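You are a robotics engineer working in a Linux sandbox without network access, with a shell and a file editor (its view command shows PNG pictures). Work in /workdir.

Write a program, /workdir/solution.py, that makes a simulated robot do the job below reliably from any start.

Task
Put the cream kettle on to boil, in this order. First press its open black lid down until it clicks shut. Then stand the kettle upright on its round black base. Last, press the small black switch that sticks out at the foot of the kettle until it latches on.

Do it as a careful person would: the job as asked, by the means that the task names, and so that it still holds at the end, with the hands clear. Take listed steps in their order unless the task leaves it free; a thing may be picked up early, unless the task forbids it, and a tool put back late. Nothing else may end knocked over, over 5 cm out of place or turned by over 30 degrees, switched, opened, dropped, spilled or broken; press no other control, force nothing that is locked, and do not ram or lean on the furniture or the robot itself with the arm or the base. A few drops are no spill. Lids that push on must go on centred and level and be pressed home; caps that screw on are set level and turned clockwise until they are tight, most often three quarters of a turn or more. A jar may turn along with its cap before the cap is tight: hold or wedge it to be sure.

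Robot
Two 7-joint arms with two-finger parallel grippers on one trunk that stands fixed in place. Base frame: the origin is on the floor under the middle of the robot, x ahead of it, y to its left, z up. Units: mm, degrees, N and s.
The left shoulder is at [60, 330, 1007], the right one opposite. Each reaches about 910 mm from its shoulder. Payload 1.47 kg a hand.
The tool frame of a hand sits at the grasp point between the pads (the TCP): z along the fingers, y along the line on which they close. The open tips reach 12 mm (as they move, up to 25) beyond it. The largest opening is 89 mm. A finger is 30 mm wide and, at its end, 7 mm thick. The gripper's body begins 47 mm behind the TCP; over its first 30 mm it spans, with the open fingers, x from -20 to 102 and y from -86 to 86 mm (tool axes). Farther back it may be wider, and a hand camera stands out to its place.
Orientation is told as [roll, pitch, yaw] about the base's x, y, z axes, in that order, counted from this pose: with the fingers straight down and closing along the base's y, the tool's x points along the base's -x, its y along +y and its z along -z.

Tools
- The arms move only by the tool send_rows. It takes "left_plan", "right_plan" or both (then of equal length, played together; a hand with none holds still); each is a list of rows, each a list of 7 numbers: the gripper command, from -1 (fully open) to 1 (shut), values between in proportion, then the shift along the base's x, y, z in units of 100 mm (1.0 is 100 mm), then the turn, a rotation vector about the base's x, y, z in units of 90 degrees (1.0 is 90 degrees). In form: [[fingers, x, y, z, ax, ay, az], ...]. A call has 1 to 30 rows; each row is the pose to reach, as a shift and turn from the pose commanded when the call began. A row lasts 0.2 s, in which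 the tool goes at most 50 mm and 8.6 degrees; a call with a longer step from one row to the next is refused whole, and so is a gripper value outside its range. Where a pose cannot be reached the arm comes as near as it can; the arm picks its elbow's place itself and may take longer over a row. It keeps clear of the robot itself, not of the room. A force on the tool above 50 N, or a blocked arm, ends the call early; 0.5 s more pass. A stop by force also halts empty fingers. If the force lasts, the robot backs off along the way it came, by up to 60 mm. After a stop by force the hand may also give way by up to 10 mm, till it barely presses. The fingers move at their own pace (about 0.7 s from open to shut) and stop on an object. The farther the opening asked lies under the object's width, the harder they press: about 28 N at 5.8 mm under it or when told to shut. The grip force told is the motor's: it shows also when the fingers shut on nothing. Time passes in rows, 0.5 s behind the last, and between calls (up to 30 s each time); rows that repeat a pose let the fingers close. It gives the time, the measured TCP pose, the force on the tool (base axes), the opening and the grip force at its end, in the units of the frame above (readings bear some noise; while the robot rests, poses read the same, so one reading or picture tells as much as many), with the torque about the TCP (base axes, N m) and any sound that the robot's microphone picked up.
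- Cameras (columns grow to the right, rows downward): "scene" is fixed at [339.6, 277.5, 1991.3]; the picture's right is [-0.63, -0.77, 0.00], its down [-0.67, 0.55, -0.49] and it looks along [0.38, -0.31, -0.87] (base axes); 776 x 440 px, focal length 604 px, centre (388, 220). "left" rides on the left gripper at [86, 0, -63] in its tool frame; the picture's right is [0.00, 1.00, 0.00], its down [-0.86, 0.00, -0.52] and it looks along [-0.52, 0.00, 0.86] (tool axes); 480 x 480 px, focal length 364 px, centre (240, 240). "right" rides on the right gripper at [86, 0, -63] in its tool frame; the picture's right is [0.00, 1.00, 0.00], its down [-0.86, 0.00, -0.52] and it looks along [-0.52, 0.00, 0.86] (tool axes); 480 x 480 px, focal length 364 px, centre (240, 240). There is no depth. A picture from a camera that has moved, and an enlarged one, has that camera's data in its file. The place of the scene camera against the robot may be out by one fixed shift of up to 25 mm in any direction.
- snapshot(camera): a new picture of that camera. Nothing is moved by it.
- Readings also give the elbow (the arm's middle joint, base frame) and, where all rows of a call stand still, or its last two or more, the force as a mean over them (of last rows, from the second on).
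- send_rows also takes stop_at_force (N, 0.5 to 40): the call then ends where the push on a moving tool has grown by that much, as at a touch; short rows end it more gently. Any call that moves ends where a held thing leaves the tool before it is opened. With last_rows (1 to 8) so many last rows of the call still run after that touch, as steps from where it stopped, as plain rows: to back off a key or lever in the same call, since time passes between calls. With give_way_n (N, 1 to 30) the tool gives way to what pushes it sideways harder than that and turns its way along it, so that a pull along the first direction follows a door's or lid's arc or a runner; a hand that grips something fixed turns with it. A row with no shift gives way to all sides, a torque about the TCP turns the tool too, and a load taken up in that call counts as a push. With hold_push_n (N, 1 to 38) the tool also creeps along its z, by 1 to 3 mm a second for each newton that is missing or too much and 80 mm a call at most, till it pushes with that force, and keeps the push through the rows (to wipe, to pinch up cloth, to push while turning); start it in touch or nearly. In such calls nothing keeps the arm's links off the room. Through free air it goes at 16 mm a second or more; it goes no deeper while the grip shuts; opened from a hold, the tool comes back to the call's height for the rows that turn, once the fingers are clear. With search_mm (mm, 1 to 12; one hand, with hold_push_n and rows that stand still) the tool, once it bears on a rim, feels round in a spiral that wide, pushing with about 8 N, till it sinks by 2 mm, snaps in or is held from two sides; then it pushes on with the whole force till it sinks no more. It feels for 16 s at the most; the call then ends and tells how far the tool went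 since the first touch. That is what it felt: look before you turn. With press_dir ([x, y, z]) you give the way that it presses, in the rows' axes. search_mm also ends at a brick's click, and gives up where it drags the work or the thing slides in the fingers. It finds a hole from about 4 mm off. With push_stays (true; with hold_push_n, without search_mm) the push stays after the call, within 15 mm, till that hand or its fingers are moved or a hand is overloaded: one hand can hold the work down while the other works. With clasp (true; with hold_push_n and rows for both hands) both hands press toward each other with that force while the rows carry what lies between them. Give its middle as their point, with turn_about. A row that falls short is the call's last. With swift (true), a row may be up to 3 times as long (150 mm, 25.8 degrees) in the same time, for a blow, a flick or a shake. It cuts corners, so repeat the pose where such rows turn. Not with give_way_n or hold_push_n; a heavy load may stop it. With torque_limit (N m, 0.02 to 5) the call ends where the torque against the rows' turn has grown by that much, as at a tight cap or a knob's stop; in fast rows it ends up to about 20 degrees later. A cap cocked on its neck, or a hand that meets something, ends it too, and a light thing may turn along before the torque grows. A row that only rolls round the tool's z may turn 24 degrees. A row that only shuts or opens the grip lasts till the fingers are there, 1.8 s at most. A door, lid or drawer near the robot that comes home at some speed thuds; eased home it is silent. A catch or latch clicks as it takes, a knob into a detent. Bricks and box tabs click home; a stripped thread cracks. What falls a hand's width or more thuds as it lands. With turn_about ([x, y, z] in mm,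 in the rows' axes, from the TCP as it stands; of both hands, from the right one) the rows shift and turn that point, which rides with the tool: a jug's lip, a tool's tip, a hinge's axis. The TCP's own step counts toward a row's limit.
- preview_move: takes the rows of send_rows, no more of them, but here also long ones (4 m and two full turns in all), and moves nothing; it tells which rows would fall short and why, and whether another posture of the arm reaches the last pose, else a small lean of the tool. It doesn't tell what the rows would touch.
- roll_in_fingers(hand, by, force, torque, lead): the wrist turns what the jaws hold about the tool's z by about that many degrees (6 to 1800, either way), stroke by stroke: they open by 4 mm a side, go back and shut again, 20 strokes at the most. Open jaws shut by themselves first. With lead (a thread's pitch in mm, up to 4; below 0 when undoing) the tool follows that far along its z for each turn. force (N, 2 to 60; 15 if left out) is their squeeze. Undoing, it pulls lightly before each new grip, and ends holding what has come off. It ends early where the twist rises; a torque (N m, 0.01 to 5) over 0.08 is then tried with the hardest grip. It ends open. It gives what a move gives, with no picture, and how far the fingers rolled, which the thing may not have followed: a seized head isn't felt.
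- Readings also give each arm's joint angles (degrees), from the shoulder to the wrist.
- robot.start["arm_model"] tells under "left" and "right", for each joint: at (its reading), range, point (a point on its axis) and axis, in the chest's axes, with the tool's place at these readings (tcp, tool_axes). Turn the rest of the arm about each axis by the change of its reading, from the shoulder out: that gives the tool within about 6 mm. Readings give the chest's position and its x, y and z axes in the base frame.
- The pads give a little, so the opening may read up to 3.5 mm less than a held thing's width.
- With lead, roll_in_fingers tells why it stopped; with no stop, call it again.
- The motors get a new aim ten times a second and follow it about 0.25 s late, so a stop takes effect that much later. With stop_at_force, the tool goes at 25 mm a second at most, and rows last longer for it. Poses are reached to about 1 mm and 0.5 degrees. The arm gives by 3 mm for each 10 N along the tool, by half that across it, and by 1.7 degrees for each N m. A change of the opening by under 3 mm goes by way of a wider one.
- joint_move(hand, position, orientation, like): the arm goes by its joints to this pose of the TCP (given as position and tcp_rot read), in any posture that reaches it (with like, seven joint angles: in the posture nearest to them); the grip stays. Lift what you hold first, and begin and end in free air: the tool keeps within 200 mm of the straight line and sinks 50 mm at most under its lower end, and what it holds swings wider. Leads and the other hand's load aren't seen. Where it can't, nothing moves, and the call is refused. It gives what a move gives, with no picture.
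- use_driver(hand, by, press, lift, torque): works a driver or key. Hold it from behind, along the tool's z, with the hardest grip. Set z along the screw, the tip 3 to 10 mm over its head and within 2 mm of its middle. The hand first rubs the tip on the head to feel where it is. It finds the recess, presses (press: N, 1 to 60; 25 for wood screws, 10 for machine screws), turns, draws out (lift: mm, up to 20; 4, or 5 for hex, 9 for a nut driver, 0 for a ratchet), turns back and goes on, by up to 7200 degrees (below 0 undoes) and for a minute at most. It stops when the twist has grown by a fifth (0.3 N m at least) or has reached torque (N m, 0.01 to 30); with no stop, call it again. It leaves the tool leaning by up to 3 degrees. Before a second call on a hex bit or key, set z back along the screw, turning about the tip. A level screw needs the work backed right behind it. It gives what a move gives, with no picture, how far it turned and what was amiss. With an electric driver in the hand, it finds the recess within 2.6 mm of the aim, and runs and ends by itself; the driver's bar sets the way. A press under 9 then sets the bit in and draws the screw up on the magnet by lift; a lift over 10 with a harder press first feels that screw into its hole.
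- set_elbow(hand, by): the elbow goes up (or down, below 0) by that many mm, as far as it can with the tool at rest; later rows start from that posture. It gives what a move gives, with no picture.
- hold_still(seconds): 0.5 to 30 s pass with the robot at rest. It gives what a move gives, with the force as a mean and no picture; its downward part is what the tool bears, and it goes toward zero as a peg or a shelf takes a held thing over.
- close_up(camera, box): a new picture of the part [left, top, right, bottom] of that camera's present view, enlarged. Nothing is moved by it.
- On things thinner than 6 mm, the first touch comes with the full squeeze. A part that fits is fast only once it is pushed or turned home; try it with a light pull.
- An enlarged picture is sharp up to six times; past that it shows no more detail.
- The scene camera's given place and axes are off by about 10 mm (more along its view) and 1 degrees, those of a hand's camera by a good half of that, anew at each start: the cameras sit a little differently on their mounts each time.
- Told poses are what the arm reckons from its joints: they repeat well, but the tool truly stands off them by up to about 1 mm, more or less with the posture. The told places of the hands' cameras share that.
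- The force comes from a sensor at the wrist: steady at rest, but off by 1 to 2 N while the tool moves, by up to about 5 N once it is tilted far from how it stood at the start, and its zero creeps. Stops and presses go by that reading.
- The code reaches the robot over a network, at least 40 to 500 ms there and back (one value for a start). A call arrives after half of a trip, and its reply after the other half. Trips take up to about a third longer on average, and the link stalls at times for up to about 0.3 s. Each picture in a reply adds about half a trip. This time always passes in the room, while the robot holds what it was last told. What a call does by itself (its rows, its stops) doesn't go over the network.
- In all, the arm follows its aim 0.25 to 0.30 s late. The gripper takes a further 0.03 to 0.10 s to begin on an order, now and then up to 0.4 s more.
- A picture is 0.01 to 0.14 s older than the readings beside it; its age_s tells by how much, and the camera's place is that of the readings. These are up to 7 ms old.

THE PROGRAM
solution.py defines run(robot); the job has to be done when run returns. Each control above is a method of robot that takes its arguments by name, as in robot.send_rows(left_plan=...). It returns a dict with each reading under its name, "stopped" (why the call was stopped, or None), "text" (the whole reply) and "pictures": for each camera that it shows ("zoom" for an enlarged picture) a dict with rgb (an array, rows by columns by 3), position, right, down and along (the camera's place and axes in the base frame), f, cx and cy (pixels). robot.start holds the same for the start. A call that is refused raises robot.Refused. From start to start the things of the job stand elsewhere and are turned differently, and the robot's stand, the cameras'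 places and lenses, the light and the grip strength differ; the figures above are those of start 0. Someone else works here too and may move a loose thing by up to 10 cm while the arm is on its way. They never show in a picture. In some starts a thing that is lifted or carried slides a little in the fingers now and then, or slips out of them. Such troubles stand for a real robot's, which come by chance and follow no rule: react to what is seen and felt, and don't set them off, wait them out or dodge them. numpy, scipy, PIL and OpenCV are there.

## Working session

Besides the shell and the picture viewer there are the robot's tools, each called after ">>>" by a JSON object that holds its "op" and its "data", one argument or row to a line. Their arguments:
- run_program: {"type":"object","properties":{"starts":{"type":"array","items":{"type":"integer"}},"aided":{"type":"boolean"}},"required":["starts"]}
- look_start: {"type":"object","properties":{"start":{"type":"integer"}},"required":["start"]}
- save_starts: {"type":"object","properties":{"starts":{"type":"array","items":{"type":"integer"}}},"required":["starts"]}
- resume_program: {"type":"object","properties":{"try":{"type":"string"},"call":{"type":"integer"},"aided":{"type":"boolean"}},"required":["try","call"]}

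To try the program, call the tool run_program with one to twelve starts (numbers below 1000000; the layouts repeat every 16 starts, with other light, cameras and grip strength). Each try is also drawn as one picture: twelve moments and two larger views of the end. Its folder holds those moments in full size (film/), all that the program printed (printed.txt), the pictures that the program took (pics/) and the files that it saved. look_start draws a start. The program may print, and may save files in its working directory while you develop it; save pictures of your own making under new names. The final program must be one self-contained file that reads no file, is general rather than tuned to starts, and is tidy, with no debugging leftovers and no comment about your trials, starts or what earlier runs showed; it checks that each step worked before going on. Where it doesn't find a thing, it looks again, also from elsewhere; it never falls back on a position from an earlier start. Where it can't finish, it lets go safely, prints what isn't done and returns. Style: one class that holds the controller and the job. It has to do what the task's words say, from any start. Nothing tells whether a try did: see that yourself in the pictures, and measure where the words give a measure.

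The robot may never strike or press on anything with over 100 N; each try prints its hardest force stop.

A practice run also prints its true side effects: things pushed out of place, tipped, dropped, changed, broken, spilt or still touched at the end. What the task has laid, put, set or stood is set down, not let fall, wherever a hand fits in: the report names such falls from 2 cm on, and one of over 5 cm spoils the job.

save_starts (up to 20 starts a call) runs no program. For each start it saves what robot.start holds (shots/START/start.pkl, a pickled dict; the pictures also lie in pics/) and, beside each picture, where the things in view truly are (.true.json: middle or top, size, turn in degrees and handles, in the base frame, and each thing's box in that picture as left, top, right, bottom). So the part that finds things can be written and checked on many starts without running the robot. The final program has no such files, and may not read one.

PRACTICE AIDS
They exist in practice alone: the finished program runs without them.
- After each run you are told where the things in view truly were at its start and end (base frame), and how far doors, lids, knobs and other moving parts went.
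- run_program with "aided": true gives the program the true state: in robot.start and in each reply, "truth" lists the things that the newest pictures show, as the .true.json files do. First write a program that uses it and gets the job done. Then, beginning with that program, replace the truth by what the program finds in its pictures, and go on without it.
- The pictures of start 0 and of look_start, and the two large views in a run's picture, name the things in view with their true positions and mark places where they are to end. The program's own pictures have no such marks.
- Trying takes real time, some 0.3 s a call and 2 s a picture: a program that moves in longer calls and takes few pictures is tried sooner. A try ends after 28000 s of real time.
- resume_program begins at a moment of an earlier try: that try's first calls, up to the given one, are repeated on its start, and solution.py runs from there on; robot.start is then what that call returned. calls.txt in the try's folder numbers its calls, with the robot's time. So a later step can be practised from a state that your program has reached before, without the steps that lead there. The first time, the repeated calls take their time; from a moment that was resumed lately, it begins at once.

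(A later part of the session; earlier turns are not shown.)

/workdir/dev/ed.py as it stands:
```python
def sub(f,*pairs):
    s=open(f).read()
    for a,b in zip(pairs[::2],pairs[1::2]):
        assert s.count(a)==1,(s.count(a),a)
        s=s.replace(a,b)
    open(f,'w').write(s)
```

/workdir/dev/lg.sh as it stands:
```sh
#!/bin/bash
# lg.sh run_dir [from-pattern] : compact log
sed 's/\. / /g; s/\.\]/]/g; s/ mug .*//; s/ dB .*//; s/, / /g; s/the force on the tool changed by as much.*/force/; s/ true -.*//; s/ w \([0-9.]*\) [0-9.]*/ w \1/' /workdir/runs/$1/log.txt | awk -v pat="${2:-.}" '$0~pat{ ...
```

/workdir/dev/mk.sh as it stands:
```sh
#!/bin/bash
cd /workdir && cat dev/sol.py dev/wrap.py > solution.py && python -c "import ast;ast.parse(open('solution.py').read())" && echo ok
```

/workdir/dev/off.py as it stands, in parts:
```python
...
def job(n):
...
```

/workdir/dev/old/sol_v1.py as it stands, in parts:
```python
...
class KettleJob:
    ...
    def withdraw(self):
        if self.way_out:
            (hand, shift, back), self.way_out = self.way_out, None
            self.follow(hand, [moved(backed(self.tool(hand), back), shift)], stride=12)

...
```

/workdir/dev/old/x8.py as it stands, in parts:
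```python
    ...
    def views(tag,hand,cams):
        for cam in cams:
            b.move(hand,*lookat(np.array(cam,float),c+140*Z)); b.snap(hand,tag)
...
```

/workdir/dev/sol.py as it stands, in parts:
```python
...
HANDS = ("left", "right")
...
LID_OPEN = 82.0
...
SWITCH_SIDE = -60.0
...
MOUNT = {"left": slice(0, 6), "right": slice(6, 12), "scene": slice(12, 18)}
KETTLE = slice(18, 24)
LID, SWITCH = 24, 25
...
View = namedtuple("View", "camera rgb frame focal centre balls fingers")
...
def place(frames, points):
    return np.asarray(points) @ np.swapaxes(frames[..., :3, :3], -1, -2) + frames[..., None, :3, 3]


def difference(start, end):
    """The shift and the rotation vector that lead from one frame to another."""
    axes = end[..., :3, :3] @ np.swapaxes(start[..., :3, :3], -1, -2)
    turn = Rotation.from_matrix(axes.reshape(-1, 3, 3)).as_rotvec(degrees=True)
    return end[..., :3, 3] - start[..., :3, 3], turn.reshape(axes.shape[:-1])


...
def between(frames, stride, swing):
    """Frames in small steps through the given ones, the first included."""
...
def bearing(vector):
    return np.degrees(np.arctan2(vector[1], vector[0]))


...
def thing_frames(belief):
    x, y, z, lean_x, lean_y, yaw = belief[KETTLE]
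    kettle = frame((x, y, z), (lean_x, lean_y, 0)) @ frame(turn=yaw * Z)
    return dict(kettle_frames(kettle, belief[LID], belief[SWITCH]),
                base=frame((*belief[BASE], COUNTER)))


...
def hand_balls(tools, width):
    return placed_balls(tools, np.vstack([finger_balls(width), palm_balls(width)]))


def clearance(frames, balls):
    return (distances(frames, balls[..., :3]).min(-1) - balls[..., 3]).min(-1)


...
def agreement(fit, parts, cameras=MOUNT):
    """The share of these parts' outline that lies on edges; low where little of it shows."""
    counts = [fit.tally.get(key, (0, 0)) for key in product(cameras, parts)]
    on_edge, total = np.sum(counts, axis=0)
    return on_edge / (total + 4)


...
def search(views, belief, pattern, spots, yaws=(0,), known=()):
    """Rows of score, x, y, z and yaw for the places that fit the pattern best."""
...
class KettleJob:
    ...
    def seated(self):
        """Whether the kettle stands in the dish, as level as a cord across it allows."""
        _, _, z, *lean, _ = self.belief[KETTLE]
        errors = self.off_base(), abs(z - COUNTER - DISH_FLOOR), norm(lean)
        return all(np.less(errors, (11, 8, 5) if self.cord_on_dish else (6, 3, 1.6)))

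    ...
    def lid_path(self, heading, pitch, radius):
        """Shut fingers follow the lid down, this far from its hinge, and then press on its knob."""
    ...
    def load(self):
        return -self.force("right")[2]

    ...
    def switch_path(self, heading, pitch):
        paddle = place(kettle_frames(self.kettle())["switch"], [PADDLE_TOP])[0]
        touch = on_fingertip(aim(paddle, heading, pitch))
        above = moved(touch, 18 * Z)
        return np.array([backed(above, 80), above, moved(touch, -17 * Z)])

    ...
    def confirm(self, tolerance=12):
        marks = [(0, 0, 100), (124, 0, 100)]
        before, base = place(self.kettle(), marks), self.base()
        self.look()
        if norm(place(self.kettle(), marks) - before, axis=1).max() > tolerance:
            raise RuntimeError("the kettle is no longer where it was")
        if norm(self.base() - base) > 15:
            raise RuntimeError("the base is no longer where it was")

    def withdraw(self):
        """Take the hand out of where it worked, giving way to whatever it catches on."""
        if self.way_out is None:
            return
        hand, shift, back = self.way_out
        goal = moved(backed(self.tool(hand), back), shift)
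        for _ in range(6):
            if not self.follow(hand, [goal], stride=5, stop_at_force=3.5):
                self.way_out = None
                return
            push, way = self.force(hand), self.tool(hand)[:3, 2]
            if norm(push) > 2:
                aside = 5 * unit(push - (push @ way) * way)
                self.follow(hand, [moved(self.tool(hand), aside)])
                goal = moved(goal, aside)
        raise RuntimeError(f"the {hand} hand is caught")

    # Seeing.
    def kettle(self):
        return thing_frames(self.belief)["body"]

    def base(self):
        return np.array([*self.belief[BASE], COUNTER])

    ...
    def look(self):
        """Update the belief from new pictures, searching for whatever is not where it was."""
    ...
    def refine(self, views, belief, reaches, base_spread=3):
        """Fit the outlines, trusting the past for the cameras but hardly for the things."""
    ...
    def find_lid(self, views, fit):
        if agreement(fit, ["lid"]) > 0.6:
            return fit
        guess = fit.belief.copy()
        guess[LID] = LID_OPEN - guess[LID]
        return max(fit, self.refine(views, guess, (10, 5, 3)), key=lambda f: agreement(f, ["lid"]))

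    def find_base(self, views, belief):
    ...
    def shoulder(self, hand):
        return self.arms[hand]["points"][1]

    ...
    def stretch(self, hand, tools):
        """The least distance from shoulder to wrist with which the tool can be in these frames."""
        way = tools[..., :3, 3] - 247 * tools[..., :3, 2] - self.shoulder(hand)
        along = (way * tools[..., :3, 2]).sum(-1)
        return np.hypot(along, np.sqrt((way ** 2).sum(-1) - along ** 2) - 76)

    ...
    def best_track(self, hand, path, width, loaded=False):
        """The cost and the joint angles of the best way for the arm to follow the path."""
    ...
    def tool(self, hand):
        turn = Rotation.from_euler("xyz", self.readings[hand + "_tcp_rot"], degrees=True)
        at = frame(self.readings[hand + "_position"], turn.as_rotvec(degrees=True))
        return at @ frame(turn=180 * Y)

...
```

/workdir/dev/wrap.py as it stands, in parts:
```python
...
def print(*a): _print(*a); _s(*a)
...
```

```bash
cd /workdir/dev && ./lg.sh 037_start14014 "PLAN" 260 | sed 's/ ag .* fits/ fits/' | head -12; grep -B4 -A3 "REFUSED" ../runs/037_start15007/log.txt | cut -c1-200; grep -h "out of reach" ../runs/037_start14014/calls.txt | head -3 | cut -c1-400;  ./lg.sh 037_start5044 "" 130 | grep -A1 "PLAN bring\|shove" | grep "PLAN\|LOOK" | sed 's/ ag .*//' | cut -c1-70
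```

```text
PLAN shut_lid left [30 46 76] [23 5 -0 79 -36 69 57] [22 2 -1 91 -38 62 63] gap 292 agil 89 tq 30.0
11 set_width l t 30.3 [457 310 1319] F [-0.2 -0.9 0.3] w 0.0
LOOK 1 K [651.4 226.1 910 -0 0 -28.9] [82.8 2.6] off 421.5 fits 2 err [1.8 -1.8 0.1 0.1 0 -0] true 81.8 0.0
18 shut_lid l t 42.7 [736 169 1259] F [-1.0 -0.3 0.0] w 0.0 ['left hand out of reach approached as far as the arm can: row 6 (row 6: the']
Setback: the left hand fell short
19 withdraw l t 43.6 [735 169 1260] F [-0.3 -0.2 0.6] w 0.0 ['left hand out of reach approached as far as the arm can: row 1 (row 1: the']
Setback while recovering: the left hand fell short
LOOK 2 K [652.7 228.5 909.7 -0.1 0.1 -28.7] [81.8 4.4] off 421.0 fits 1 err [3 0.6 -0.3 0 0.1 0.1] true 81.8 0.0
PLAN shut_lid left [10 34 106] [14 9 5 79 -35 45 43] [11 -14 1 121 -44 27 54] gap 197 agil 73 tq 33.7
23 withdraw l t 48.5 [734 169 1262] F [-0.6 -0.2 -0.1] w 0.0 ['left hand out of reach approached as far as the arm can: row 1 (row 1: the']
Setback: the left hand fell short
24 withdraw l t 49.3 [733 169 1263] F [-0.6 -0.2 0.3] w 0.0 ['left hand out of reach approached as far as the arm can: row 1 (row 1: the']
40 withdraw r t 99.8 [851. -78. 1035.] F [3.0, -1.6, 0.2] w 0.0 22.7
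LOOK 4 K [637.9 182.8 909.9 -0. -0. -173.5] [-0.5 2.4] off 424.6 ag 0.98 0.97 0.85 0.93 0.86 fits 1 err [0.1 0. -0.1 -0.1 0. 0.1] true -0.0 0.0 dB [-0.2 -0.3] mug [597. -237. 70.]
PLAN none
PLAN bring_to_base right [638. 183. 910. -0. -0. -104.] [123. 80. -107. 94. 61. 59. 22.] [93. 43. -85. 105. 96. 73. -95.] gap 162 agil 96 tq 30.6
REFUSED joint_move it found no way there; nothing moved
Setback: it found no way there; nothing moved
LOOK 5 K [637.7 183.4 910.2 0. 0. -173.5] [-0.5 0.6] off 424.4 ag 0.98 0.96 0.85 0.95 0.93 fits 1 err [-0.1 0.6 0.2 -0. 0. 0.1] true -0.0 0.0 dB [-0.7 0.2] mug [597. -237. 70.]
PLAN none
PLAN bring_to_base left [717 208 910 -0 0 -26] [-67 84 95 89 -48 37 50
LOOK 4 K [759.3 249.3 910.1 0 -0.1 -26.2] [-0.2 1.8] off 484.4
PLAN bring_to_base left [627 150 910 0 0 -22] [-59 90 102 79 -46 54 39
LOOK 6 K [721.5 205.7 909.8 0 0 -21.7] [1.2 2] off 460.4
LOOK 7 K [721.5 205.3 910 0 -0 -21.6] [-0.3 2.2] off 460.4
PLAN bring_to_base left [634 140 910 -0 0 -35] [-42 21 64 86 -17 50 42
LOOK 9 K [634.2 140.5 909.8 -0 -0 -10.1] [-0.5 1.8] off 457.8
LOOK 10 K [634.5 140.6 909.9 -0 -0 -10] [-0.3 2.1] off 457.8
PLAN bring_to_base right [-75 28 -6] [40 42 -47 73 94 77 -56] [39 63 -
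```

```bash
cd /workdir/dev && sed -n 10,20p ../runs/037_start14014/calls.txt | cut -c1-170; cat > t.py <<'E'
from off import *
np.set_printoptions(suppress=True,precision=1,linewidth=200)
j=job(14); v,b,a,l=pickle.load(open('../runs/037_start14014/look_00.pkl','rb')); j.belief=a
for n in (0,1):
    v,b,a,l=pickle.load(open(f'../runs/037_start14014/look_0{n}.pkl','rb')); j.belief=a; print(a[18:26])
    h=bearing(j.kettle()[:3,3]-j.shoulder('left'))+40; p=j.lid_path(h,46,76); print(p[:,:3,3].round().tolist(), j.stretch('left',p))
E
python t.py
```

```text
10 28.5 s send_rows
11 30.3 s send_rows
12 32.2 s joint_move
13 33.8 s send_rows
14 35.4 s joint_move
15 35.6 s snapshot
16 35.7 s snapshot
17 35.8 s snapshot
18 42.7 s send_rows
19 43.6 s send_rows
20 43.6 s snapshot
[650.9 227.2 909.8   0.   -0.  -28.5  -3.4   1.4]
[[646.0, 219.0, 1255.0], [646.0, 219.0, 1200.0], [642.0, 222.0, 1183.0], [634.0, 231.0, 1174.0], [634.0, 231.0, 1153.0]] [567.1 531.2 516.7 502.8 490.4]
[651.4 226.1 910.   -0.    0.  -28.9  82.8   2.6]
[[740.0, 167.0, 1259.0], [740.0, 167.0, 1204.0], [725.0, 176.0, 1201.0], [712.0, 183.0, 1205.0], [697.0, 191.0, 1206.0], [680.0, 201.0, 1205.0], [660.0, 211.0, 1198.0], [643.0, 221.0, 1183.0], [635.0, 230.0, 1174.0], [635.0, 230.0, 1153.0]] [651.8 620.4 604.1 594.  580.8 564.2 541.9 517.5 503.6 491.2]
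```

```bash
cd /workdir/dev && head -2 ../runs/037_start14014/log.txt | cut -c1-170; cat > lidtest.py <<'E'
from off import *
import re
j=job(14); out=[]
for d in sorted(glob.glob('../runs/03[5-9]_*')+glob.glob('../runs/04*')):
  try: log=open(d+'/log.txt').read()
  except: continue
  for m in re.finditer(r'(?:LOOK|SURVEY) (\d+) .* true (\S+)',log):
    if int(m[1])>2: continue
    v,b,a,l=pickle.load(open(f'{d}/look_{int(m[1]):02d}.pkl','rb')); views=[View(*x) for x in v]
    if m[1]=='0': views=views[:2]
    j.covariance=b[1]; r=[]
    for lid in (0,82):
        g=a.copy(); g[LID]=lid; f=j.refine(views,g,(10,5,3)); c=np.sum([f.tally.get((k,'lid'),(0,0)) for k in MOUNT],0); r.append((agreement(f,['lid']),c[0],c[1]))
    t=int(float(m[2])>40); out.append((r[t][0]-r[1-t][0],d[8:],m[1],t,np.round(r[t],2).tolist(),np.round(r[1-t],2).tolist()))
for o in sorted(out)[:10]: print(o[1:])
print(len(out))
E
python lidtest.py
```

```text
SURVEY 0 K [650.9 227.2 909.8 0. -0. -28.5] [-3.4 1.4] off 421.3 ag 0.80 0.68 0.70 0.85 0.90 fits 4 err [1.2 -0.7 -0.1 0.1 -0. 0.4] true 81.8 0.0 dB [0.1 -2.3] mug [600. 
cams ['left', 'right', 'scene'] base [903.1 -110.3] cord False [1, 2, 2]
('037_start14014', '0', 1, [0.72, 60.0, 79.0], [0.66, 27.0, 37.0])
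('037_start19004', '0', 1, [0.73, 69.0, 91.0], [0.61, 19.0, 27.0])
('036_start9080', '0', 1, [0.69, 74.0, 104.0], [0.56, 22.0, 35.0])
('035_start30', '0', 1, [0.74, 62.0, 80.0], [0.61, 23.0, 34.0])
('036_start1008', '0', 1, [0.74, 73.0, 94.0], [0.49, 20.0, 37.0])
('037_start14014', '1', 1, [0.35, 39.0, 109.0], [0.06, 1.0, 13.0])
('036_start5044', '2', 0, [0.53, 18.0, 30.0], [0.16, 9.0, 53.0])
('035_start45', '0', 1, [0.82, 67.0, 78.0], [0.42, 14.0, 29.0])
('036_start1008', '1', 1, [0.41, 34.0, 79.0], [0.0, 0.0, 31.0])
('037_start5044', '2', 0, [0.58, 22.0, 34.0], [0.14, 9.0, 59.0])
81
```

```bash
cd /workdir/dev && cat > p6.py <<'E'
from ed import sub
F='sol.py'
sub(F,'''        if agreement(fit, ["lid"]) > 0.6:
            return fit
        guess = fit.belief.copy()
        guess[LID] = LID_OPEN - guess[LID]
        return max(fit, self.refine(views, guess, (10, 5, 3)), key=lambda f: agreement(f, ["lid"]))
''','''        """Tell open from shut, bearing in mind that the dark mouth looks much like a shut lid."""
        if agreement(fit, ["lid"]) > 0.6 and (fit.belief[LID] > 40 or self.lid_pressed):
            return fit
        guess = fit.belief.copy()
        guess[LID] = LID_OPEN - guess[LID]
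        return max(fit, self.refine(views, guess, (10, 5, 3)),
                   key=lambda each: agreement(each, ["lid"]) + 0.12 * (each.belief[LID] > 40))
''')
sub(F,'''        before, base = place(self.kettle(), marks), self.base()
        self.look()
        if norm(place(self.kettle(), marks) - before, axis=1).max() > tolerance:
            raise RuntimeError("the kettle is no longer where it was")
''','''        before, base, lid = place(self.kettle(), marks), self.base(), self.belief[LID]
        self.look()
        if norm(place(self.kettle(), marks) - before, axis=1).max() > tolerance:
            raise RuntimeError("the kettle is no longer where it was")
        if abs(self.belief[LID] - lid) > 20:
            raise RuntimeError("the lid is not as it seemed")
''')
sub(F,'''        hand, shift, back = self.way_out
        goal''','''        (hand, shift, back), self.way_out = self.way_out, None
        goal''',
'''stop_at_force=3.5):
                self.way_out = None
                return''','''stop_at_force=3.5):
                return''',
'''        raise RuntimeError(f"the {hand} hand is caught")
''','''        self.way_out = (hand, difference(self.tool(hand), goal)[0], 0)
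        raise RuntimeError(f"the {hand} hand is caught")
''')
E
python p6.py && ./mk.sh; cat > sm.py <<'E'
"""sm.py RUN : one line per try from the logs"""
import sys,glob,re,numpy as np
for d in sorted(glob.glob(f'../runs/{sys.argv[1]}_*')):
    log=open(d+'/log.txt').read(); L=[l for l in log.split('\n') if l.startswith(('LOOK','SURVEY'))]
    num=lambda s: np.array(s.split(),float)
    E=np.array([num(m) for m in re.findall(r'err \[([^]]*)\]',log)] or [np.zeros(6)]); ag=np.array([num(re.search(r' ag (.*) fits',l)[1]) for l in L])
    K=num(re.search(r'K \[([^]]*)\]',L[-1])[1]); off=re.search(r'off (\S+)',L[-1])[1]
    cams=re.search(r'cams \[(.*?)\].*cord (.*)',log)
    print(d[8:],'L%d'%(int(d.split('start')[1])%16),cams[1].count(',')+1,'cams',cams[2],'looks',len(L),'err %.1f'%np.abs(E[:,:3]).max(),'minag %.2f %.2f'%(ag[:,0].min(),ag[:,1].min()),'end off',off,'z',K[2],'lean %.1f'%np.hypot(*K[3:5]),'shoves',len(re.findall(r'\d shove',log))//3,'glides',log.count(' glide '),'held',sorted(set(round(float(x)) for x in re.findall(r'glide .* w (\S+)',log))),re.findall('Setback.*',log)[:3] or '')
E
python sm.py 036; python sm.py 037
```

```text
ok
036_start1008 L0 3 cams False [2, 0, 0] looks 16 err 1.5 minag 0.78 0.52 end off 0.6 z 926.4 lean 0.0 shoves 0 glides 6 held [56, 57, 58] 
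036_start10089 L9 3 cams False [2, 0, 1] looks 15 err 1.4 minag 0.85 0.56 end off 3.3 z 926.2 lean 0.4 shoves 0 glides 5 held [60] 
036_start11098 L10 3 cams False [4, 2, 2] looks 15 err 1.1 minag 0.89 0.80 end off 4.2 z 925.9 lean 0.1 shoves 0 glides 5 held [57] 
036_start12107 L11 3 cams False [13, 3, 1] looks 8 err 1.2 minag 0.86 0.93 end off 168.1 z 909.5 lean 0.1 shoves 0 glides 0 held [] ['Setback: the right hand is caught', 'Setback while recovering: the right hand is caught', 'Setback: the right hand is caught']
036_start2017 L1 3 cams False [2, 1, 1] looks 16 err 1.7 minag 0.92 0.78 end off 4.8 z 926.2 lean 0.3 shoves 0 glides 7 held [58] 
036_start3026 L2 3 cams False [8, 2, 1] looks 15 err 2.1 minag 0.87 0.82 end off 3.2 z 925.9 lean 0.4 shoves 0 glides 5 held [58] 
036_start4035 L3 3 cams False [9, 1, 1] looks 18 err 1.5 minag 0.84 0.80 end off 2.4 z 926.5 lean 0.3 shoves 1 glides 5 held [58] 
036_start5044 L4 3 cams False [1, 1, 1] looks 16 err 1.3 minag 0.89 0.93 end off 400.6 z 909.9 lean 0.0 shoves 3 glides 0 held [] ['Setback: no hand can get at the handle', 'Setback: no hand can get at the handle', 'Setback: no hand can get at the handle']
036_start6053 L5 3 cams False [3, 2, 2] looks 18 err 3.0 minag 0.84 0.65 end off 0.8 z 926.4 lean 0.3 shoves 1 glides 5 held [57, 58, 59] 
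036_start7062 L6 3 cams False [4, 2, 2] looks 18 err 1.2 minag 0.82 0.59 end off 5.0 z 925.8 lean 0.4 shoves 1 glides 5 held [58] 
036_start8071 L7 3 cams True [27, 14, 22] looks 20 err 2.5 minag 0.91 0.81 end off 5.2 z 929.4 lean 2.5 shoves 1 glides 5 held [58] 
036_start9080 L8 3 cams False [54, 2, 2] looks 15 err 1.8 minag 0.86 0.40 end off 4.8 z 924.8 lean 0.0 shoves 0 glides 5 held [58] 
037_start12107 L11 3 cams False [9, 1, 1] looks 19 err 2.5 minag 0.86 0.84 end off 3.2 z 926.3 lean 0.5 shoves 1 glides 3 held [59] 
037_start14014 L14 3 cams False [1, 2, 2] looks 6 err 3.1 minag 0.71 0.68 end off 421.4 z 910.1 lean 0.1 shoves 0 glides 0 held [] ['Setback: the left hand fell short', 'Setback while recovering: the left hand fell short', 'Setback: the left hand fell short']
037_start15007 L15 3 cams False [1, 1, 3] looks 22 err 1.5 minag 0.83 0.74 end off 1.6 z 926.2 lean 0.3 shoves 1 glides 6 held [58] ['Setback: it found no way there; nothing moved']
037_start16003 L3 3 cams False [6, 1, 1] looks 18 err 1.8 minag 0.80 0.62 end off 2.4 z 925.7 lean 0.2 shoves 1 glides 5 held [59] 
037_start17014 L6 3 cams False [3, 2, 2] looks 18 err 1.7 minag 0.90 0.80 end off 0.5 z 925.7 lean 0.4 shoves 1 glides 5 held [58] 
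037_start18005 L5 3 cams False [2, 1, 1] looks 18 err 1.6 minag 0.88 0.78 end off 4.9 z 925.5 lean 0.3 shoves 1 glides 5 held [58] 
037_start19004 L12 3 cams False [23, 1, 1] looks 15 err 2.4 minag 0.90 0.55 end off 4.0 z 926.3 lean 0.2 shoves 0 glides 5 held [58] 
037_start5044 L4 3 cams False [2, 2, 1] looks 24 err 0.9 minag 0.89 0.55 end off 3.6 z 925.9 lean 0.3 shoves 3 glides 5 held [59, 60] 
```

```bash
cd /workdir/dev && python - <<'E'
from ed import sub
sub('sol.py','(11, 8, 5) if self.cord_on_dish else (6, 3, 1.6)','(11, 8, 5) if self.cord_on_dish else (8, 3, 1.4)')
E
./mk.sh
```

```text
ok
```

>>> {"op": "run_program", "data": {
  "starts": [100014,211117,322228,433335,544446,655561,766672,877779]
}}

```text
start 100014: the program ran to its end; ended at 232 s after 108 calls; force stops 0; side effects: none; picture: runs/038_start100014/film.png
truly, at the start (base frame, mm): kettle lid middle [696.0, 203.0, 1166.0], turned to 81.8 degrees (shut 0.0, open 82.0); kettle middle [677.0, 213.0, 1008.0], turned -28.0 degrees; kettle base top [903.0, -108.0, 927.0], turned -67.0 degrees; kettle switch middle [652.0, 117.0, 932.0], turned to 0.0 degrees (shut 0.0, open 14.0)
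truly, at the end (base frame, mm): kettle lid middle [901.0, -112.0, 1125.0], turned to -0.0 degrees (shut 0.0, open 82.0); kettle middle [885.0, -135.0, 1024.0], turned -125.0 degrees; kettle switch middle [793.0, -100.0, 939.0], turned to 14.0 degrees (shut 0.0, open 14.0); mug middle [600.0, -270.0, 957.0], turned 70.0 degrees; kettle base middle [903.0, -108.0, 921.0], turned -67.0 degrees; top sink unit drawer middle [725.0, -79.0, 778.0], slid to 0.0 (shut 0.0, open 475.0); kettle base cord middle [1023.0, 73.0, 935.0]; kettle plug middle [1088.0, 60.0, 1060.0], turned -90.0 degrees; second sink unit drawer middle [725.0, -79.0, 635.0], slid to 0.0 (shut 0.0, open 475.0)
truly, parts that move: kettle lid turns from 0 (shut) to 82 (open) degrees: 81.8 at the start, -0 to 81.8 on the way, -0 at the end; kettle switch turns from 0 (shut) to 14 (open) degrees: 0 at the start, 0 to 14 on the way, 14 at the end; top sink unit drawer slides from 0 (shut) to 475 (open) mm: 0 at the start, 0 to 0 on the way, 0 at the end; tap spout turns from 0 (shut) to 60 (open) degrees: 0 at the start, 0 to 0 on the way, 0 at the end; second sink unit drawer slides from 0 (shut) to 475 (open) mm: 0 at the start, 0 to 0 on the way, 0 at the end
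Done: the lid is shut, the kettle is on its base and switched on.

start 211117: the program ran to its end; ended at 231 s after 135 calls; force stops 0; side effects: none; picture: runs/038_start211117/film.png
truly, at the start (base frame, mm): kettle lid middle [618.0, 100.0, 1166.0], turned to 81.8 degrees (shut 0.0, open 82.0); kettle middle [622.0, 121.0, 1008.0], turned -102.0 degrees; kettle base top [978.0, -49.0, 927.0], turned 89.0 degrees; kettle switch middle [522.0, 118.0, 932.0], turned to 0.0 degrees (shut 0.0, open 14.0)
truly, at the end (base frame, mm): kettle lid middle [949.0, -40.0, 1128.0], turned to -0.0 degrees (shut 0.0, open 82.0); kettle middle [930.0, -58.0, 1027.0], turned -126.0 degrees; kettle switch middle [837.0, -16.0, 945.0], turned to 14.0 degrees (shut 0.0, open 14.0); kettle base cord middle [958.0, 30.0, 946.0]; kettle base middle [948.0, -23.0, 921.0], turned 66.0 degrees; mug middle [600.0, -220.0, 957.0], turned 70.0 degrees; top sink unit drawer middle [725.0, -29.0, 778.0], slid to 0.0 (shut 0.0, open 475.0); kettle plug middle [1088.0, 110.0, 1060.0], turned -90.0 degrees; second sink unit drawer middle [725.0, -29.0, 635.0], slid to 0.0 (shut 0.0, open 475.0)
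truly, parts that move: kettle lid turns from 0 (shut) to 82 (open) degrees: 81.8 at the start, -0 to 81.8 on the way, -0 at the end; kettle switch turns from 0 (shut) to 14 (open) degrees: 0 at the start, 0 to 14 on the way, 14 at the end; top sink unit drawer slides from 0 (shut) to 475 (open) mm: 0 at the start, 0 to 0 on the way, 0 at the end; second sink unit drawer slides from 0 (shut) to 475 (open) mm: 0 at the start, 0 to 0 on the way, 0 at the end
Setback: it found no way there; nothing moved
Done: the lid is shut, the kettle is on its base and switched on.
Mind: the cord lay across the base and runs under the kettle.

start 322228: the program ran to its end; ended at 287 s after 154 calls; force stops 0; side effects: none; picture: runs/038_start322228/film.png
truly, at the start (base frame, mm): kettle lid middle [808.0, 227.0, 1166.0], turned to 81.8 degrees (shut 0.0, open 82.0); kettle middle [788.0, 236.0, 1008.0], turned -26.0 degrees; kettle base top [942.0, -200.0, 927.0], turned -22.0 degrees; kettle switch middle [767.0, 139.0, 932.0], turned to 0.0 degrees (shut 0.0, open 14.0)
truly, at the end (base frame, mm): kettle lid middle [943.0, -208.0, 1125.0], turned to -0.0 degrees (shut 0.0, open 82.0); kettle middle [927.0, -230.0, 1024.0], turned -125.0 degrees; kettle switch middle [835.0, -194.0, 939.0], turned to 14.0 degrees (shut 0.0, open 14.0); mug middle [600.0, -320.0, 957.0], turned 70.0 degrees; kettle base middle [942.0, -200.0, 921.0], turned -22.0 degrees; kettle base cord middle [987.0, -8.0, 935.0]; kettle plug middle [1088.0, 10.0, 1060.0], turned -90.0 degrees
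truly, parts that move: kettle lid turns from 0 (shut) to 82 (open) degrees: 81.8 at the start, -0 to 81.8 on the way, -0 at the end; kettle switch turns from 0 (shut) to 14 (open) degrees: 0 at the start, 0 to 14 on the way, 14 at the end; tap spout turns from 0 (shut) to 60 (open) degrees: 0 at the start, 0 to 0 on the way, 0 at the end; tap lever turns from 0 (shut) to 40 (open) degrees: 0 at the start, 0 to 0 on the way, 0 at the end; top sink unit drawer slides from 0 (shut) to 475 (open) mm: 0 at the start, 0 to 0 on the way, 0 at the end; second sink unit drawer slides from 0 (shut) to 475 (open) mm: 0 at the start, 0 to 0 on the way, 0 at the end
Done: the lid is shut, the kettle is on its base and switched on.

start 433335: the program ran to its end; ended at 242 s after 136 calls; force stops 0; side effects: none; picture: runs/038_start433335/film.png
truly, at the start (base frame, mm): kettle lid middle [747.0, 88.0, 1166.0], turned to 81.8 degrees (shut 0.0, open 82.0); kettle middle [765.0, 101.0, 1008.0], turned -144.0 degrees; kettle base top [978.0, -132.0, 927.0], turned 84.0 degrees; kettle switch middle [688.0, 165.0, 932.0], turned to 0.0 degrees (shut 0.0, open 14.0)
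truly, at the end (base frame, mm): kettle lid middle [972.0, -143.0, 1128.0], turned to -0.0 degrees (shut 0.0, open 82.0); kettle middle [949.0, -160.0, 1027.0], turned -133.0 degrees; kettle switch middle [860.0, -109.0, 946.0], turned to 14.0 degrees (shut 0.0, open 14.0); kettle base cord middle [967.0, -53.0, 953.0]; kettle base middle [967.0, -128.0, 921.0], turned 79.0 degrees; mug middle [600.0, -270.0, 957.0], turned 70.0 degrees; kettle plug middle [1088.0, 60.0, 1060.0], turned -90.0 degrees
truly, parts that move: kettle lid turns from 0 (shut) to 82 (open) degrees: 81.8 at the start, -0 to 81.8 on the way, -0 at the end; kettle switch turns from 0 (shut) to 14 (open) degrees: 0 at the start, 0 to 14 on the way, 14 at the end; tap spout turns from 0 (shut) to 60 (open) degrees: 0 at the start, 0 to 0 on the way, 0 at the end
Setback: the lid is not as it seemed
Done: the lid is shut, the kettle is on its base and switched on.
Mind: the cord lay across the base and runs under the kettle.

start 544446: the program ran to its end; ended at 188 s after 109 calls; force stops 0; side effects: none; picture: runs/038_start544446/film.png
truly, at the start (base frame, mm): kettle lid middle [696.0, 203.0, 1166.0], turned to 81.8 degrees (shut 0.0, open 82.0); kettle middle [677.0, 213.0, 1008.0], turned -28.0 degrees; kettle base top [903.0, -108.0, 927.0], turned -67.0 degrees; kettle switch middle [652.0, 117.0, 932.0], turned to 0.0 degrees (shut 0.0, open 14.0)
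truly, at the end (base frame, mm): kettle lid middle [906.0, -113.0, 1125.0], turned to -0.0 degrees (shut 0.0, open 82.0); kettle middle [892.0, -137.0, 1024.0], turned -117.0 degrees; kettle switch middle [797.0, -115.0, 939.0], turned to 14.0 degrees (shut 0.0, open 14.0); mug middle [600.0, -270.0, 957.0], turned 70.0 degrees; kettle base middle [903.0, -108.0, 921.0], turned -67.0 degrees; top sink unit drawer middle [725.0, -79.0, 778.0], slid to 0.0 (shut 0.0, open 475.0); kettle base cord middle [1023.0, 73.0, 935.0]; kettle plug middle [1088.0, 60.0, 1060.0], turned -90.0 degrees; second sink unit drawer middle [725.0, -79.0, 635.0], slid to 0.0 (shut 0.0, open 475.0)
truly, parts that move: kettle lid turns from 0 (shut) to 82 (open) degrees: 81.8 at the start, -0 to 81.8 on the way, -0 at the end; kettle switch turns from 0 (shut) to 14 (open) degrees: 0 at the start, 0 to 14 on the way, 14 at the end; top sink unit drawer slides from 0 (shut) to 475 (open) mm: 0 at the start, 0 to 0 on the way, 0 at the end; tap spout turns from 0 (shut) to 60 (open) degrees: 0 at the start, 0 to 0 on the way, 0 at the end; second sink unit drawer slides from 0 (shut) to 475 (open) mm: 0 at the start, 0 to 0 on the way, 0 at the end
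Done: the lid is shut, the kettle is on its base and switched on.

start 655561: the program ran to its end; ended at 177 s after 100 calls; force stops 0; side effects: none; picture: runs/038_start655561/film.png
truly, at the start (base frame, mm): kettle lid middle [739.0, 103.0, 1166.0], turned to 81.8 degrees (shut 0.0, open 82.0); kettle middle [749.0, 122.0, 1008.0], turned -121.0 degrees; kettle base top [851.0, -160.0, 927.0], turned -4.0 degrees; kettle switch middle [654.0, 150.0, 932.0], turned to 0.0 degrees (shut 0.0, open 14.0)
truly, at the end (base frame, mm): kettle lid middle [854.0, -165.0, 1125.0], turned to -0.0 degrees (shut 0.0, open 82.0); kettle middle [844.0, -191.0, 1024.0], turned -110.0 degrees; kettle switch middle [746.0, -181.0, 939.0], turned to 14.0 degrees (shut 0.0, open 14.0); mug middle [600.0, -270.0, 957.0], turned 70.0 degrees; kettle base middle [851.0, -160.0, 921.0], turned -5.0 degrees; kettle base cord middle [929.0, 0.0, 960.0]
truly, parts that move: kettle lid turns from 0 (shut) to 82 (open) degrees: 81.8 at the start, -0 to 81.8 on the way, -0 at the end; kettle switch turns from 0 (shut) to 14 (open) degrees: 0 at the start, 0 to 14 on the way, 14 at the end; tap spout turns from 0 (shut) to 60 (open) degrees: 0 at the start, 0 to 0 on the way, 0 at the end
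Done: the lid is shut, the kettle is on its base and switched on.

start 766672: the program ran to its end; ended at 209 s after 92 calls; force stops 0; side effects: none; picture: runs/038_start766672/film.png
truly, at the start (base frame, mm): kettle lid middle [735.0, 122.0, 1166.0], turned to 81.8 degrees (shut 0.0, open 82.0); kettle middle [722.0, 139.0, 1008.0], turned -54.0 degrees; kettle base top [895.0, -200.0, 927.0], turned -124.0 degrees; kettle switch middle [658.0, 63.0, 932.0], turned to 0.0 degrees (shut 0.0, open 14.0)
truly, at the end (base frame, mm): kettle lid middle [898.0, -204.0, 1125.0], turned to -0.0 degrees (shut 0.0, open 82.0); kettle middle [900.0, -232.0, 1024.0], turned -86.0 degrees; kettle switch middle [806.0, -262.0, 939.0], turned to 14.0 degrees (shut 0.0, open 14.0); mug middle [600.0, -270.0, 957.0], turned 70.0 degrees; kettle base middle [895.0, -200.0, 921.0], turned -124.0 degrees; top sink unit drawer middle [725.0, -79.0, 778.0], slid to 0.0 (shut 0.0, open 475.0); kettle plug middle [1088.0, 60.0, 1060.0], turned -90.0 degrees; kettle base cord middle [1053.0, -44.0, 935.0]
truly, parts that move: kettle lid turns from 0 (shut) to 82 (open) degrees: 81.8 at the start, -0 to 81.8 on the way, -0 at the end; kettle switch turns from 0 (shut) to 14 (open) degrees: 0 at the start, 0 to 14 on the way, 14 at the end; top sink unit drawer slides from 0 (shut) to 475 (open) mm: 0 at the start, 0 to 0 on the way, 0 at the end
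Done: the lid is shut, the kettle is on its base and switched on.

start 877779: the program ran to its end; ended at 206 s after 111 calls; force stops 0; side effects: none; picture: runs/038_start877779/film.png
truly, at the start (base frame, mm): kettle lid middle [686.0, 104.0, 1166.0], turned to 81.8 degrees (shut 0.0, open 82.0); kettle middle [708.0, 102.0, 1008.0], turned 174.0 degrees; kettle base top [886.0, -273.0, 927.0], turned -41.0 degrees; kettle switch middle [694.0, 201.0, 932.0], turned to 0.0 degrees (shut 0.0, open 14.0)
truly, at the end (base frame, mm): kettle lid middle [886.0, -280.0, 1125.0], turned to -0.0 degrees (shut 0.0, open 82.0); kettle middle [873.0, -304.0, 1024.0], turned -117.0 degrees; kettle switch middle [776.0, -282.0, 948.0], turned to 0.0 degrees (shut 0.0, open 14.0); mug middle [650.0, -270.0, 957.0], turned 70.0 degrees; kettle base middle [886.0, -273.0, 921.0], turned -41.0 degrees; kettle base cord middle [1004.0, -51.0, 961.0]; napkin middle [879.0, -721.0, 850.0], its own corners [[718.0, -568.0, 851.0], [726.0, -870.0, 851.0], [1030.0, -868.0, 851.0], [1022.0, -566.0, 851.0]], 100% lying open
truly, parts that move: kettle lid turns from 0 (shut) to 82 (open) degrees: 81.8 at the start, -0 to 81.8 on the way, -0 at the end; kettle switch turns from 0 (shut) to 14 (open) degrees: 0 at the start, 0 to 0 on the way, 0 at the end; top sink unit drawer slides from 0 (shut) to 475 (open) mm: 0 at the start, 0 to 0 on the way, 0 at the end
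Setback: no hand can get at the switch
Setback: no hand can get at the switch
Setback: no hand can get at the switch
Setback: no hand can get at the switch
Not done: switching it on
```

```bash
cd /workdir/dev && python sm.py 038 | cut -c1-140; grep -E "^(LOOK|SURVEY)" ../runs/038_start433335/log.txt | head -4 | cut -c1-130; grep -B3 REFUSED ../runs/038_start211117/log.txt | cut -c1-170; cat > t.py <<'E'
from off import *
np.set_printoptions(suppress=True,precision=1,linewidth=200)
j=job(3); f=sorted(glob.glob('../runs/038_start877779/look_*.pkl'))[-1]; v,b,a,l=pickle.load(open(f,'rb')); j.belief=a; print(a[18:])
inward=a[KETTLE][5]+SWITCH_SIDE+180
for off in range(-75,76,15):
  s=f'{inward+off:.0f}'
  for pitch in (20,30,42,55,68):
    p=j.switch_path(inward+off,pitch); o=thing_frames(j.belief); del o['switch']
    g=clearance(o,hand_balls(between(p,15,10),0)).min(); m=clearance({'mug':j.mug},hand_balls(between(p,15,10),0)).min()
    s+=f' | p{pitch} g{g:.0f} m{m:.0f} '+''.join(h[0] for h in HANDS if np.isfinite(j.best_track(h,p,0)[0]))
  print(s)
E
python t.py; grep -o "mug .*" ../runs/038_start877779/log.txt | uniq
```

```text
038_start100014 L14 3 cams False [2, 2, 0] looks 18 err 0.0 minag 0.89 0.63 end off 1.2 z 926.0 lean 0.5 shoves 1 glides 5 held [57, 58, 59]
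038_start211117 L13 3 cams True [16, 10, 10] looks 23 err 0.0 minag 0.83 0.64 end off 4.2 z 929.5 lean 3.0 shoves 0 glides 6 held [57, 58] [
038_start322228 L4 3 cams False [2, 2, 1] looks 24 err 0.0 minag 0.85 0.41 end off 5.6 z 925.8 lean 0.3 shoves 3 glides 5 held [58, 59] 
038_start433335 L7 3 cams True [7, 4, 23] looks 22 err 0.0 minag 0.76 0.71 end off 6.1 z 929.3 lean 2.4 shoves 1 glides 5 held [58] ['Setbac
038_start544446 L14 3 cams False [2, 2, 1] looks 18 err 0.0 minag 0.85 0.51 end off 4.3 z 925.8 lean 0.3 shoves 1 glides 5 held [58] 
038_start655561 L9 3 cams False [2, 1, 0] looks 15 err 0.0 minag 0.84 0.58 end off 4.0 z 926.1 lean 0.1 shoves 0 glides 5 held [59] 
038_start766672 L0 3 cams False [3, 1, 1] looks 15 err 0.0 minag 0.82 0.59 end off 2.6 z 925.7 lean 0.1 shoves 0 glides 5 held [58] 
038_start877779 L3 3 cams False [8, 1, 1] looks 19 err 0.0 minag 0.84 0.66 end off 3.1 z 926.3 lean 0.0 shoves 1 glides 5 held [58] ['Setbac
SURVEY 0 K [790.4 118.7 909.9 -0. -0. -143.7] [82.3 2.4] off 315.5 ag 0.94 0.98 0.92 0.79 0.86 fits 5 mug [597. -288. 70.]
LOOK 1 K [790. 119.3 910.1 -0. 0. -143.6] [82.4 0.1] off 315.4 ag 0.92 0.90 0.82 0.95 0.90 fits 1 mug [597. -288. 70.]
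LOOK 2 K [790.4 119.1 910.1 -0. 0. -143.7] [-0.5 0.5] off 314.9 ag 0.89 0.91 0.76 0.73 0.87 fits 2 mug [597. -288. 70.]
LOOK 3 K [789.7 118.7 910. 0. -0. -143.6] [0.1 3.8] off 314.6 ag 0.94 0.97 0.60 0.86 0.88 fits 2 mug [597. -288. 70.]
54 withdraw r t 117.0 [840. -58. 1035.] F [0.2, -0.9, -0.3] w 0.0 22.7
LOOK 8 K [627.5 151.7 909.9 -0. 0. -101.6] [-0.7 1.4] off 363.8 ag 0.95 0.96 0.76 0.93 0.96 fits 1 mug [597. -237. 70.]
PLAN bring_to_base right [-75 23 -23] [132. 61. -93. 130. 55. 7. 53.] [57. 79. -86. 62. 43. 30. 81.] gap 63 agil 53 tq 47.1
REFUSED joint_move it found no way there; nothing moved
[ 887.5 -277.7  926.3   -0.    -0.  -117.2   -0.3    1.1  885.8 -275.1]
-72 | p20 g16 m7  | p30 g14 m5  | p42 g6 m13  | p55 g-3 m13  | p68 g-13 m16 
-57 | p20 g17 m-20  | p30 g16 m-18  | p42 g16 m4  | p55 g13 m9 r | p68 g0 m18 
-42 | p20 g17 m-38  | p30 g17 m-23  | p42 g16 m-13  | p55 g7 m5  | p68 g-7 m20 r
-27 | p20 g18 m-44  | p30 g18 m-36  | p42 g16 m-23  | p55 g2 m0  | p68 g-20 m21 r
-12 | p20 g19 m-50  | p30 g18 m-41  | p42 g16 m-31  | p55 g-1 m-7  | p68 g-31 m15 r
3 | p20 g20 m-67  | p30 g19 m-56  | p42 g16 m-31  | p55 g-3 m-7  | p68 g-35 m14 r
18 | p20 g19 m-50  | p30 g18 m-38  | p42 g16 m-31  | p55 g-1 m-7  | p68 g-31 m15 r
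33 | p20 g18 m-41  | p30 g18 m-32  | p42 g16 m-13  | p55 g2 m2  | p68 g-21 m22 r
48 | p20 g17 m-13  | p30 g17 m-15  | p42 g16 m-6  | p55 g7 m5  | p68 g-7 m19 r
63 | p20 g17 m1  | p30 g16 m2  | p42 g16 m5  | p55 g13 m10 r | p68 g0 m18 
78 | p20 g3 m19 r | p30 g3 m17 r | p42 g3 m14  | p55 g-3 m14  | p68 g-13 m16 
mug [648. -288. 70.]
```

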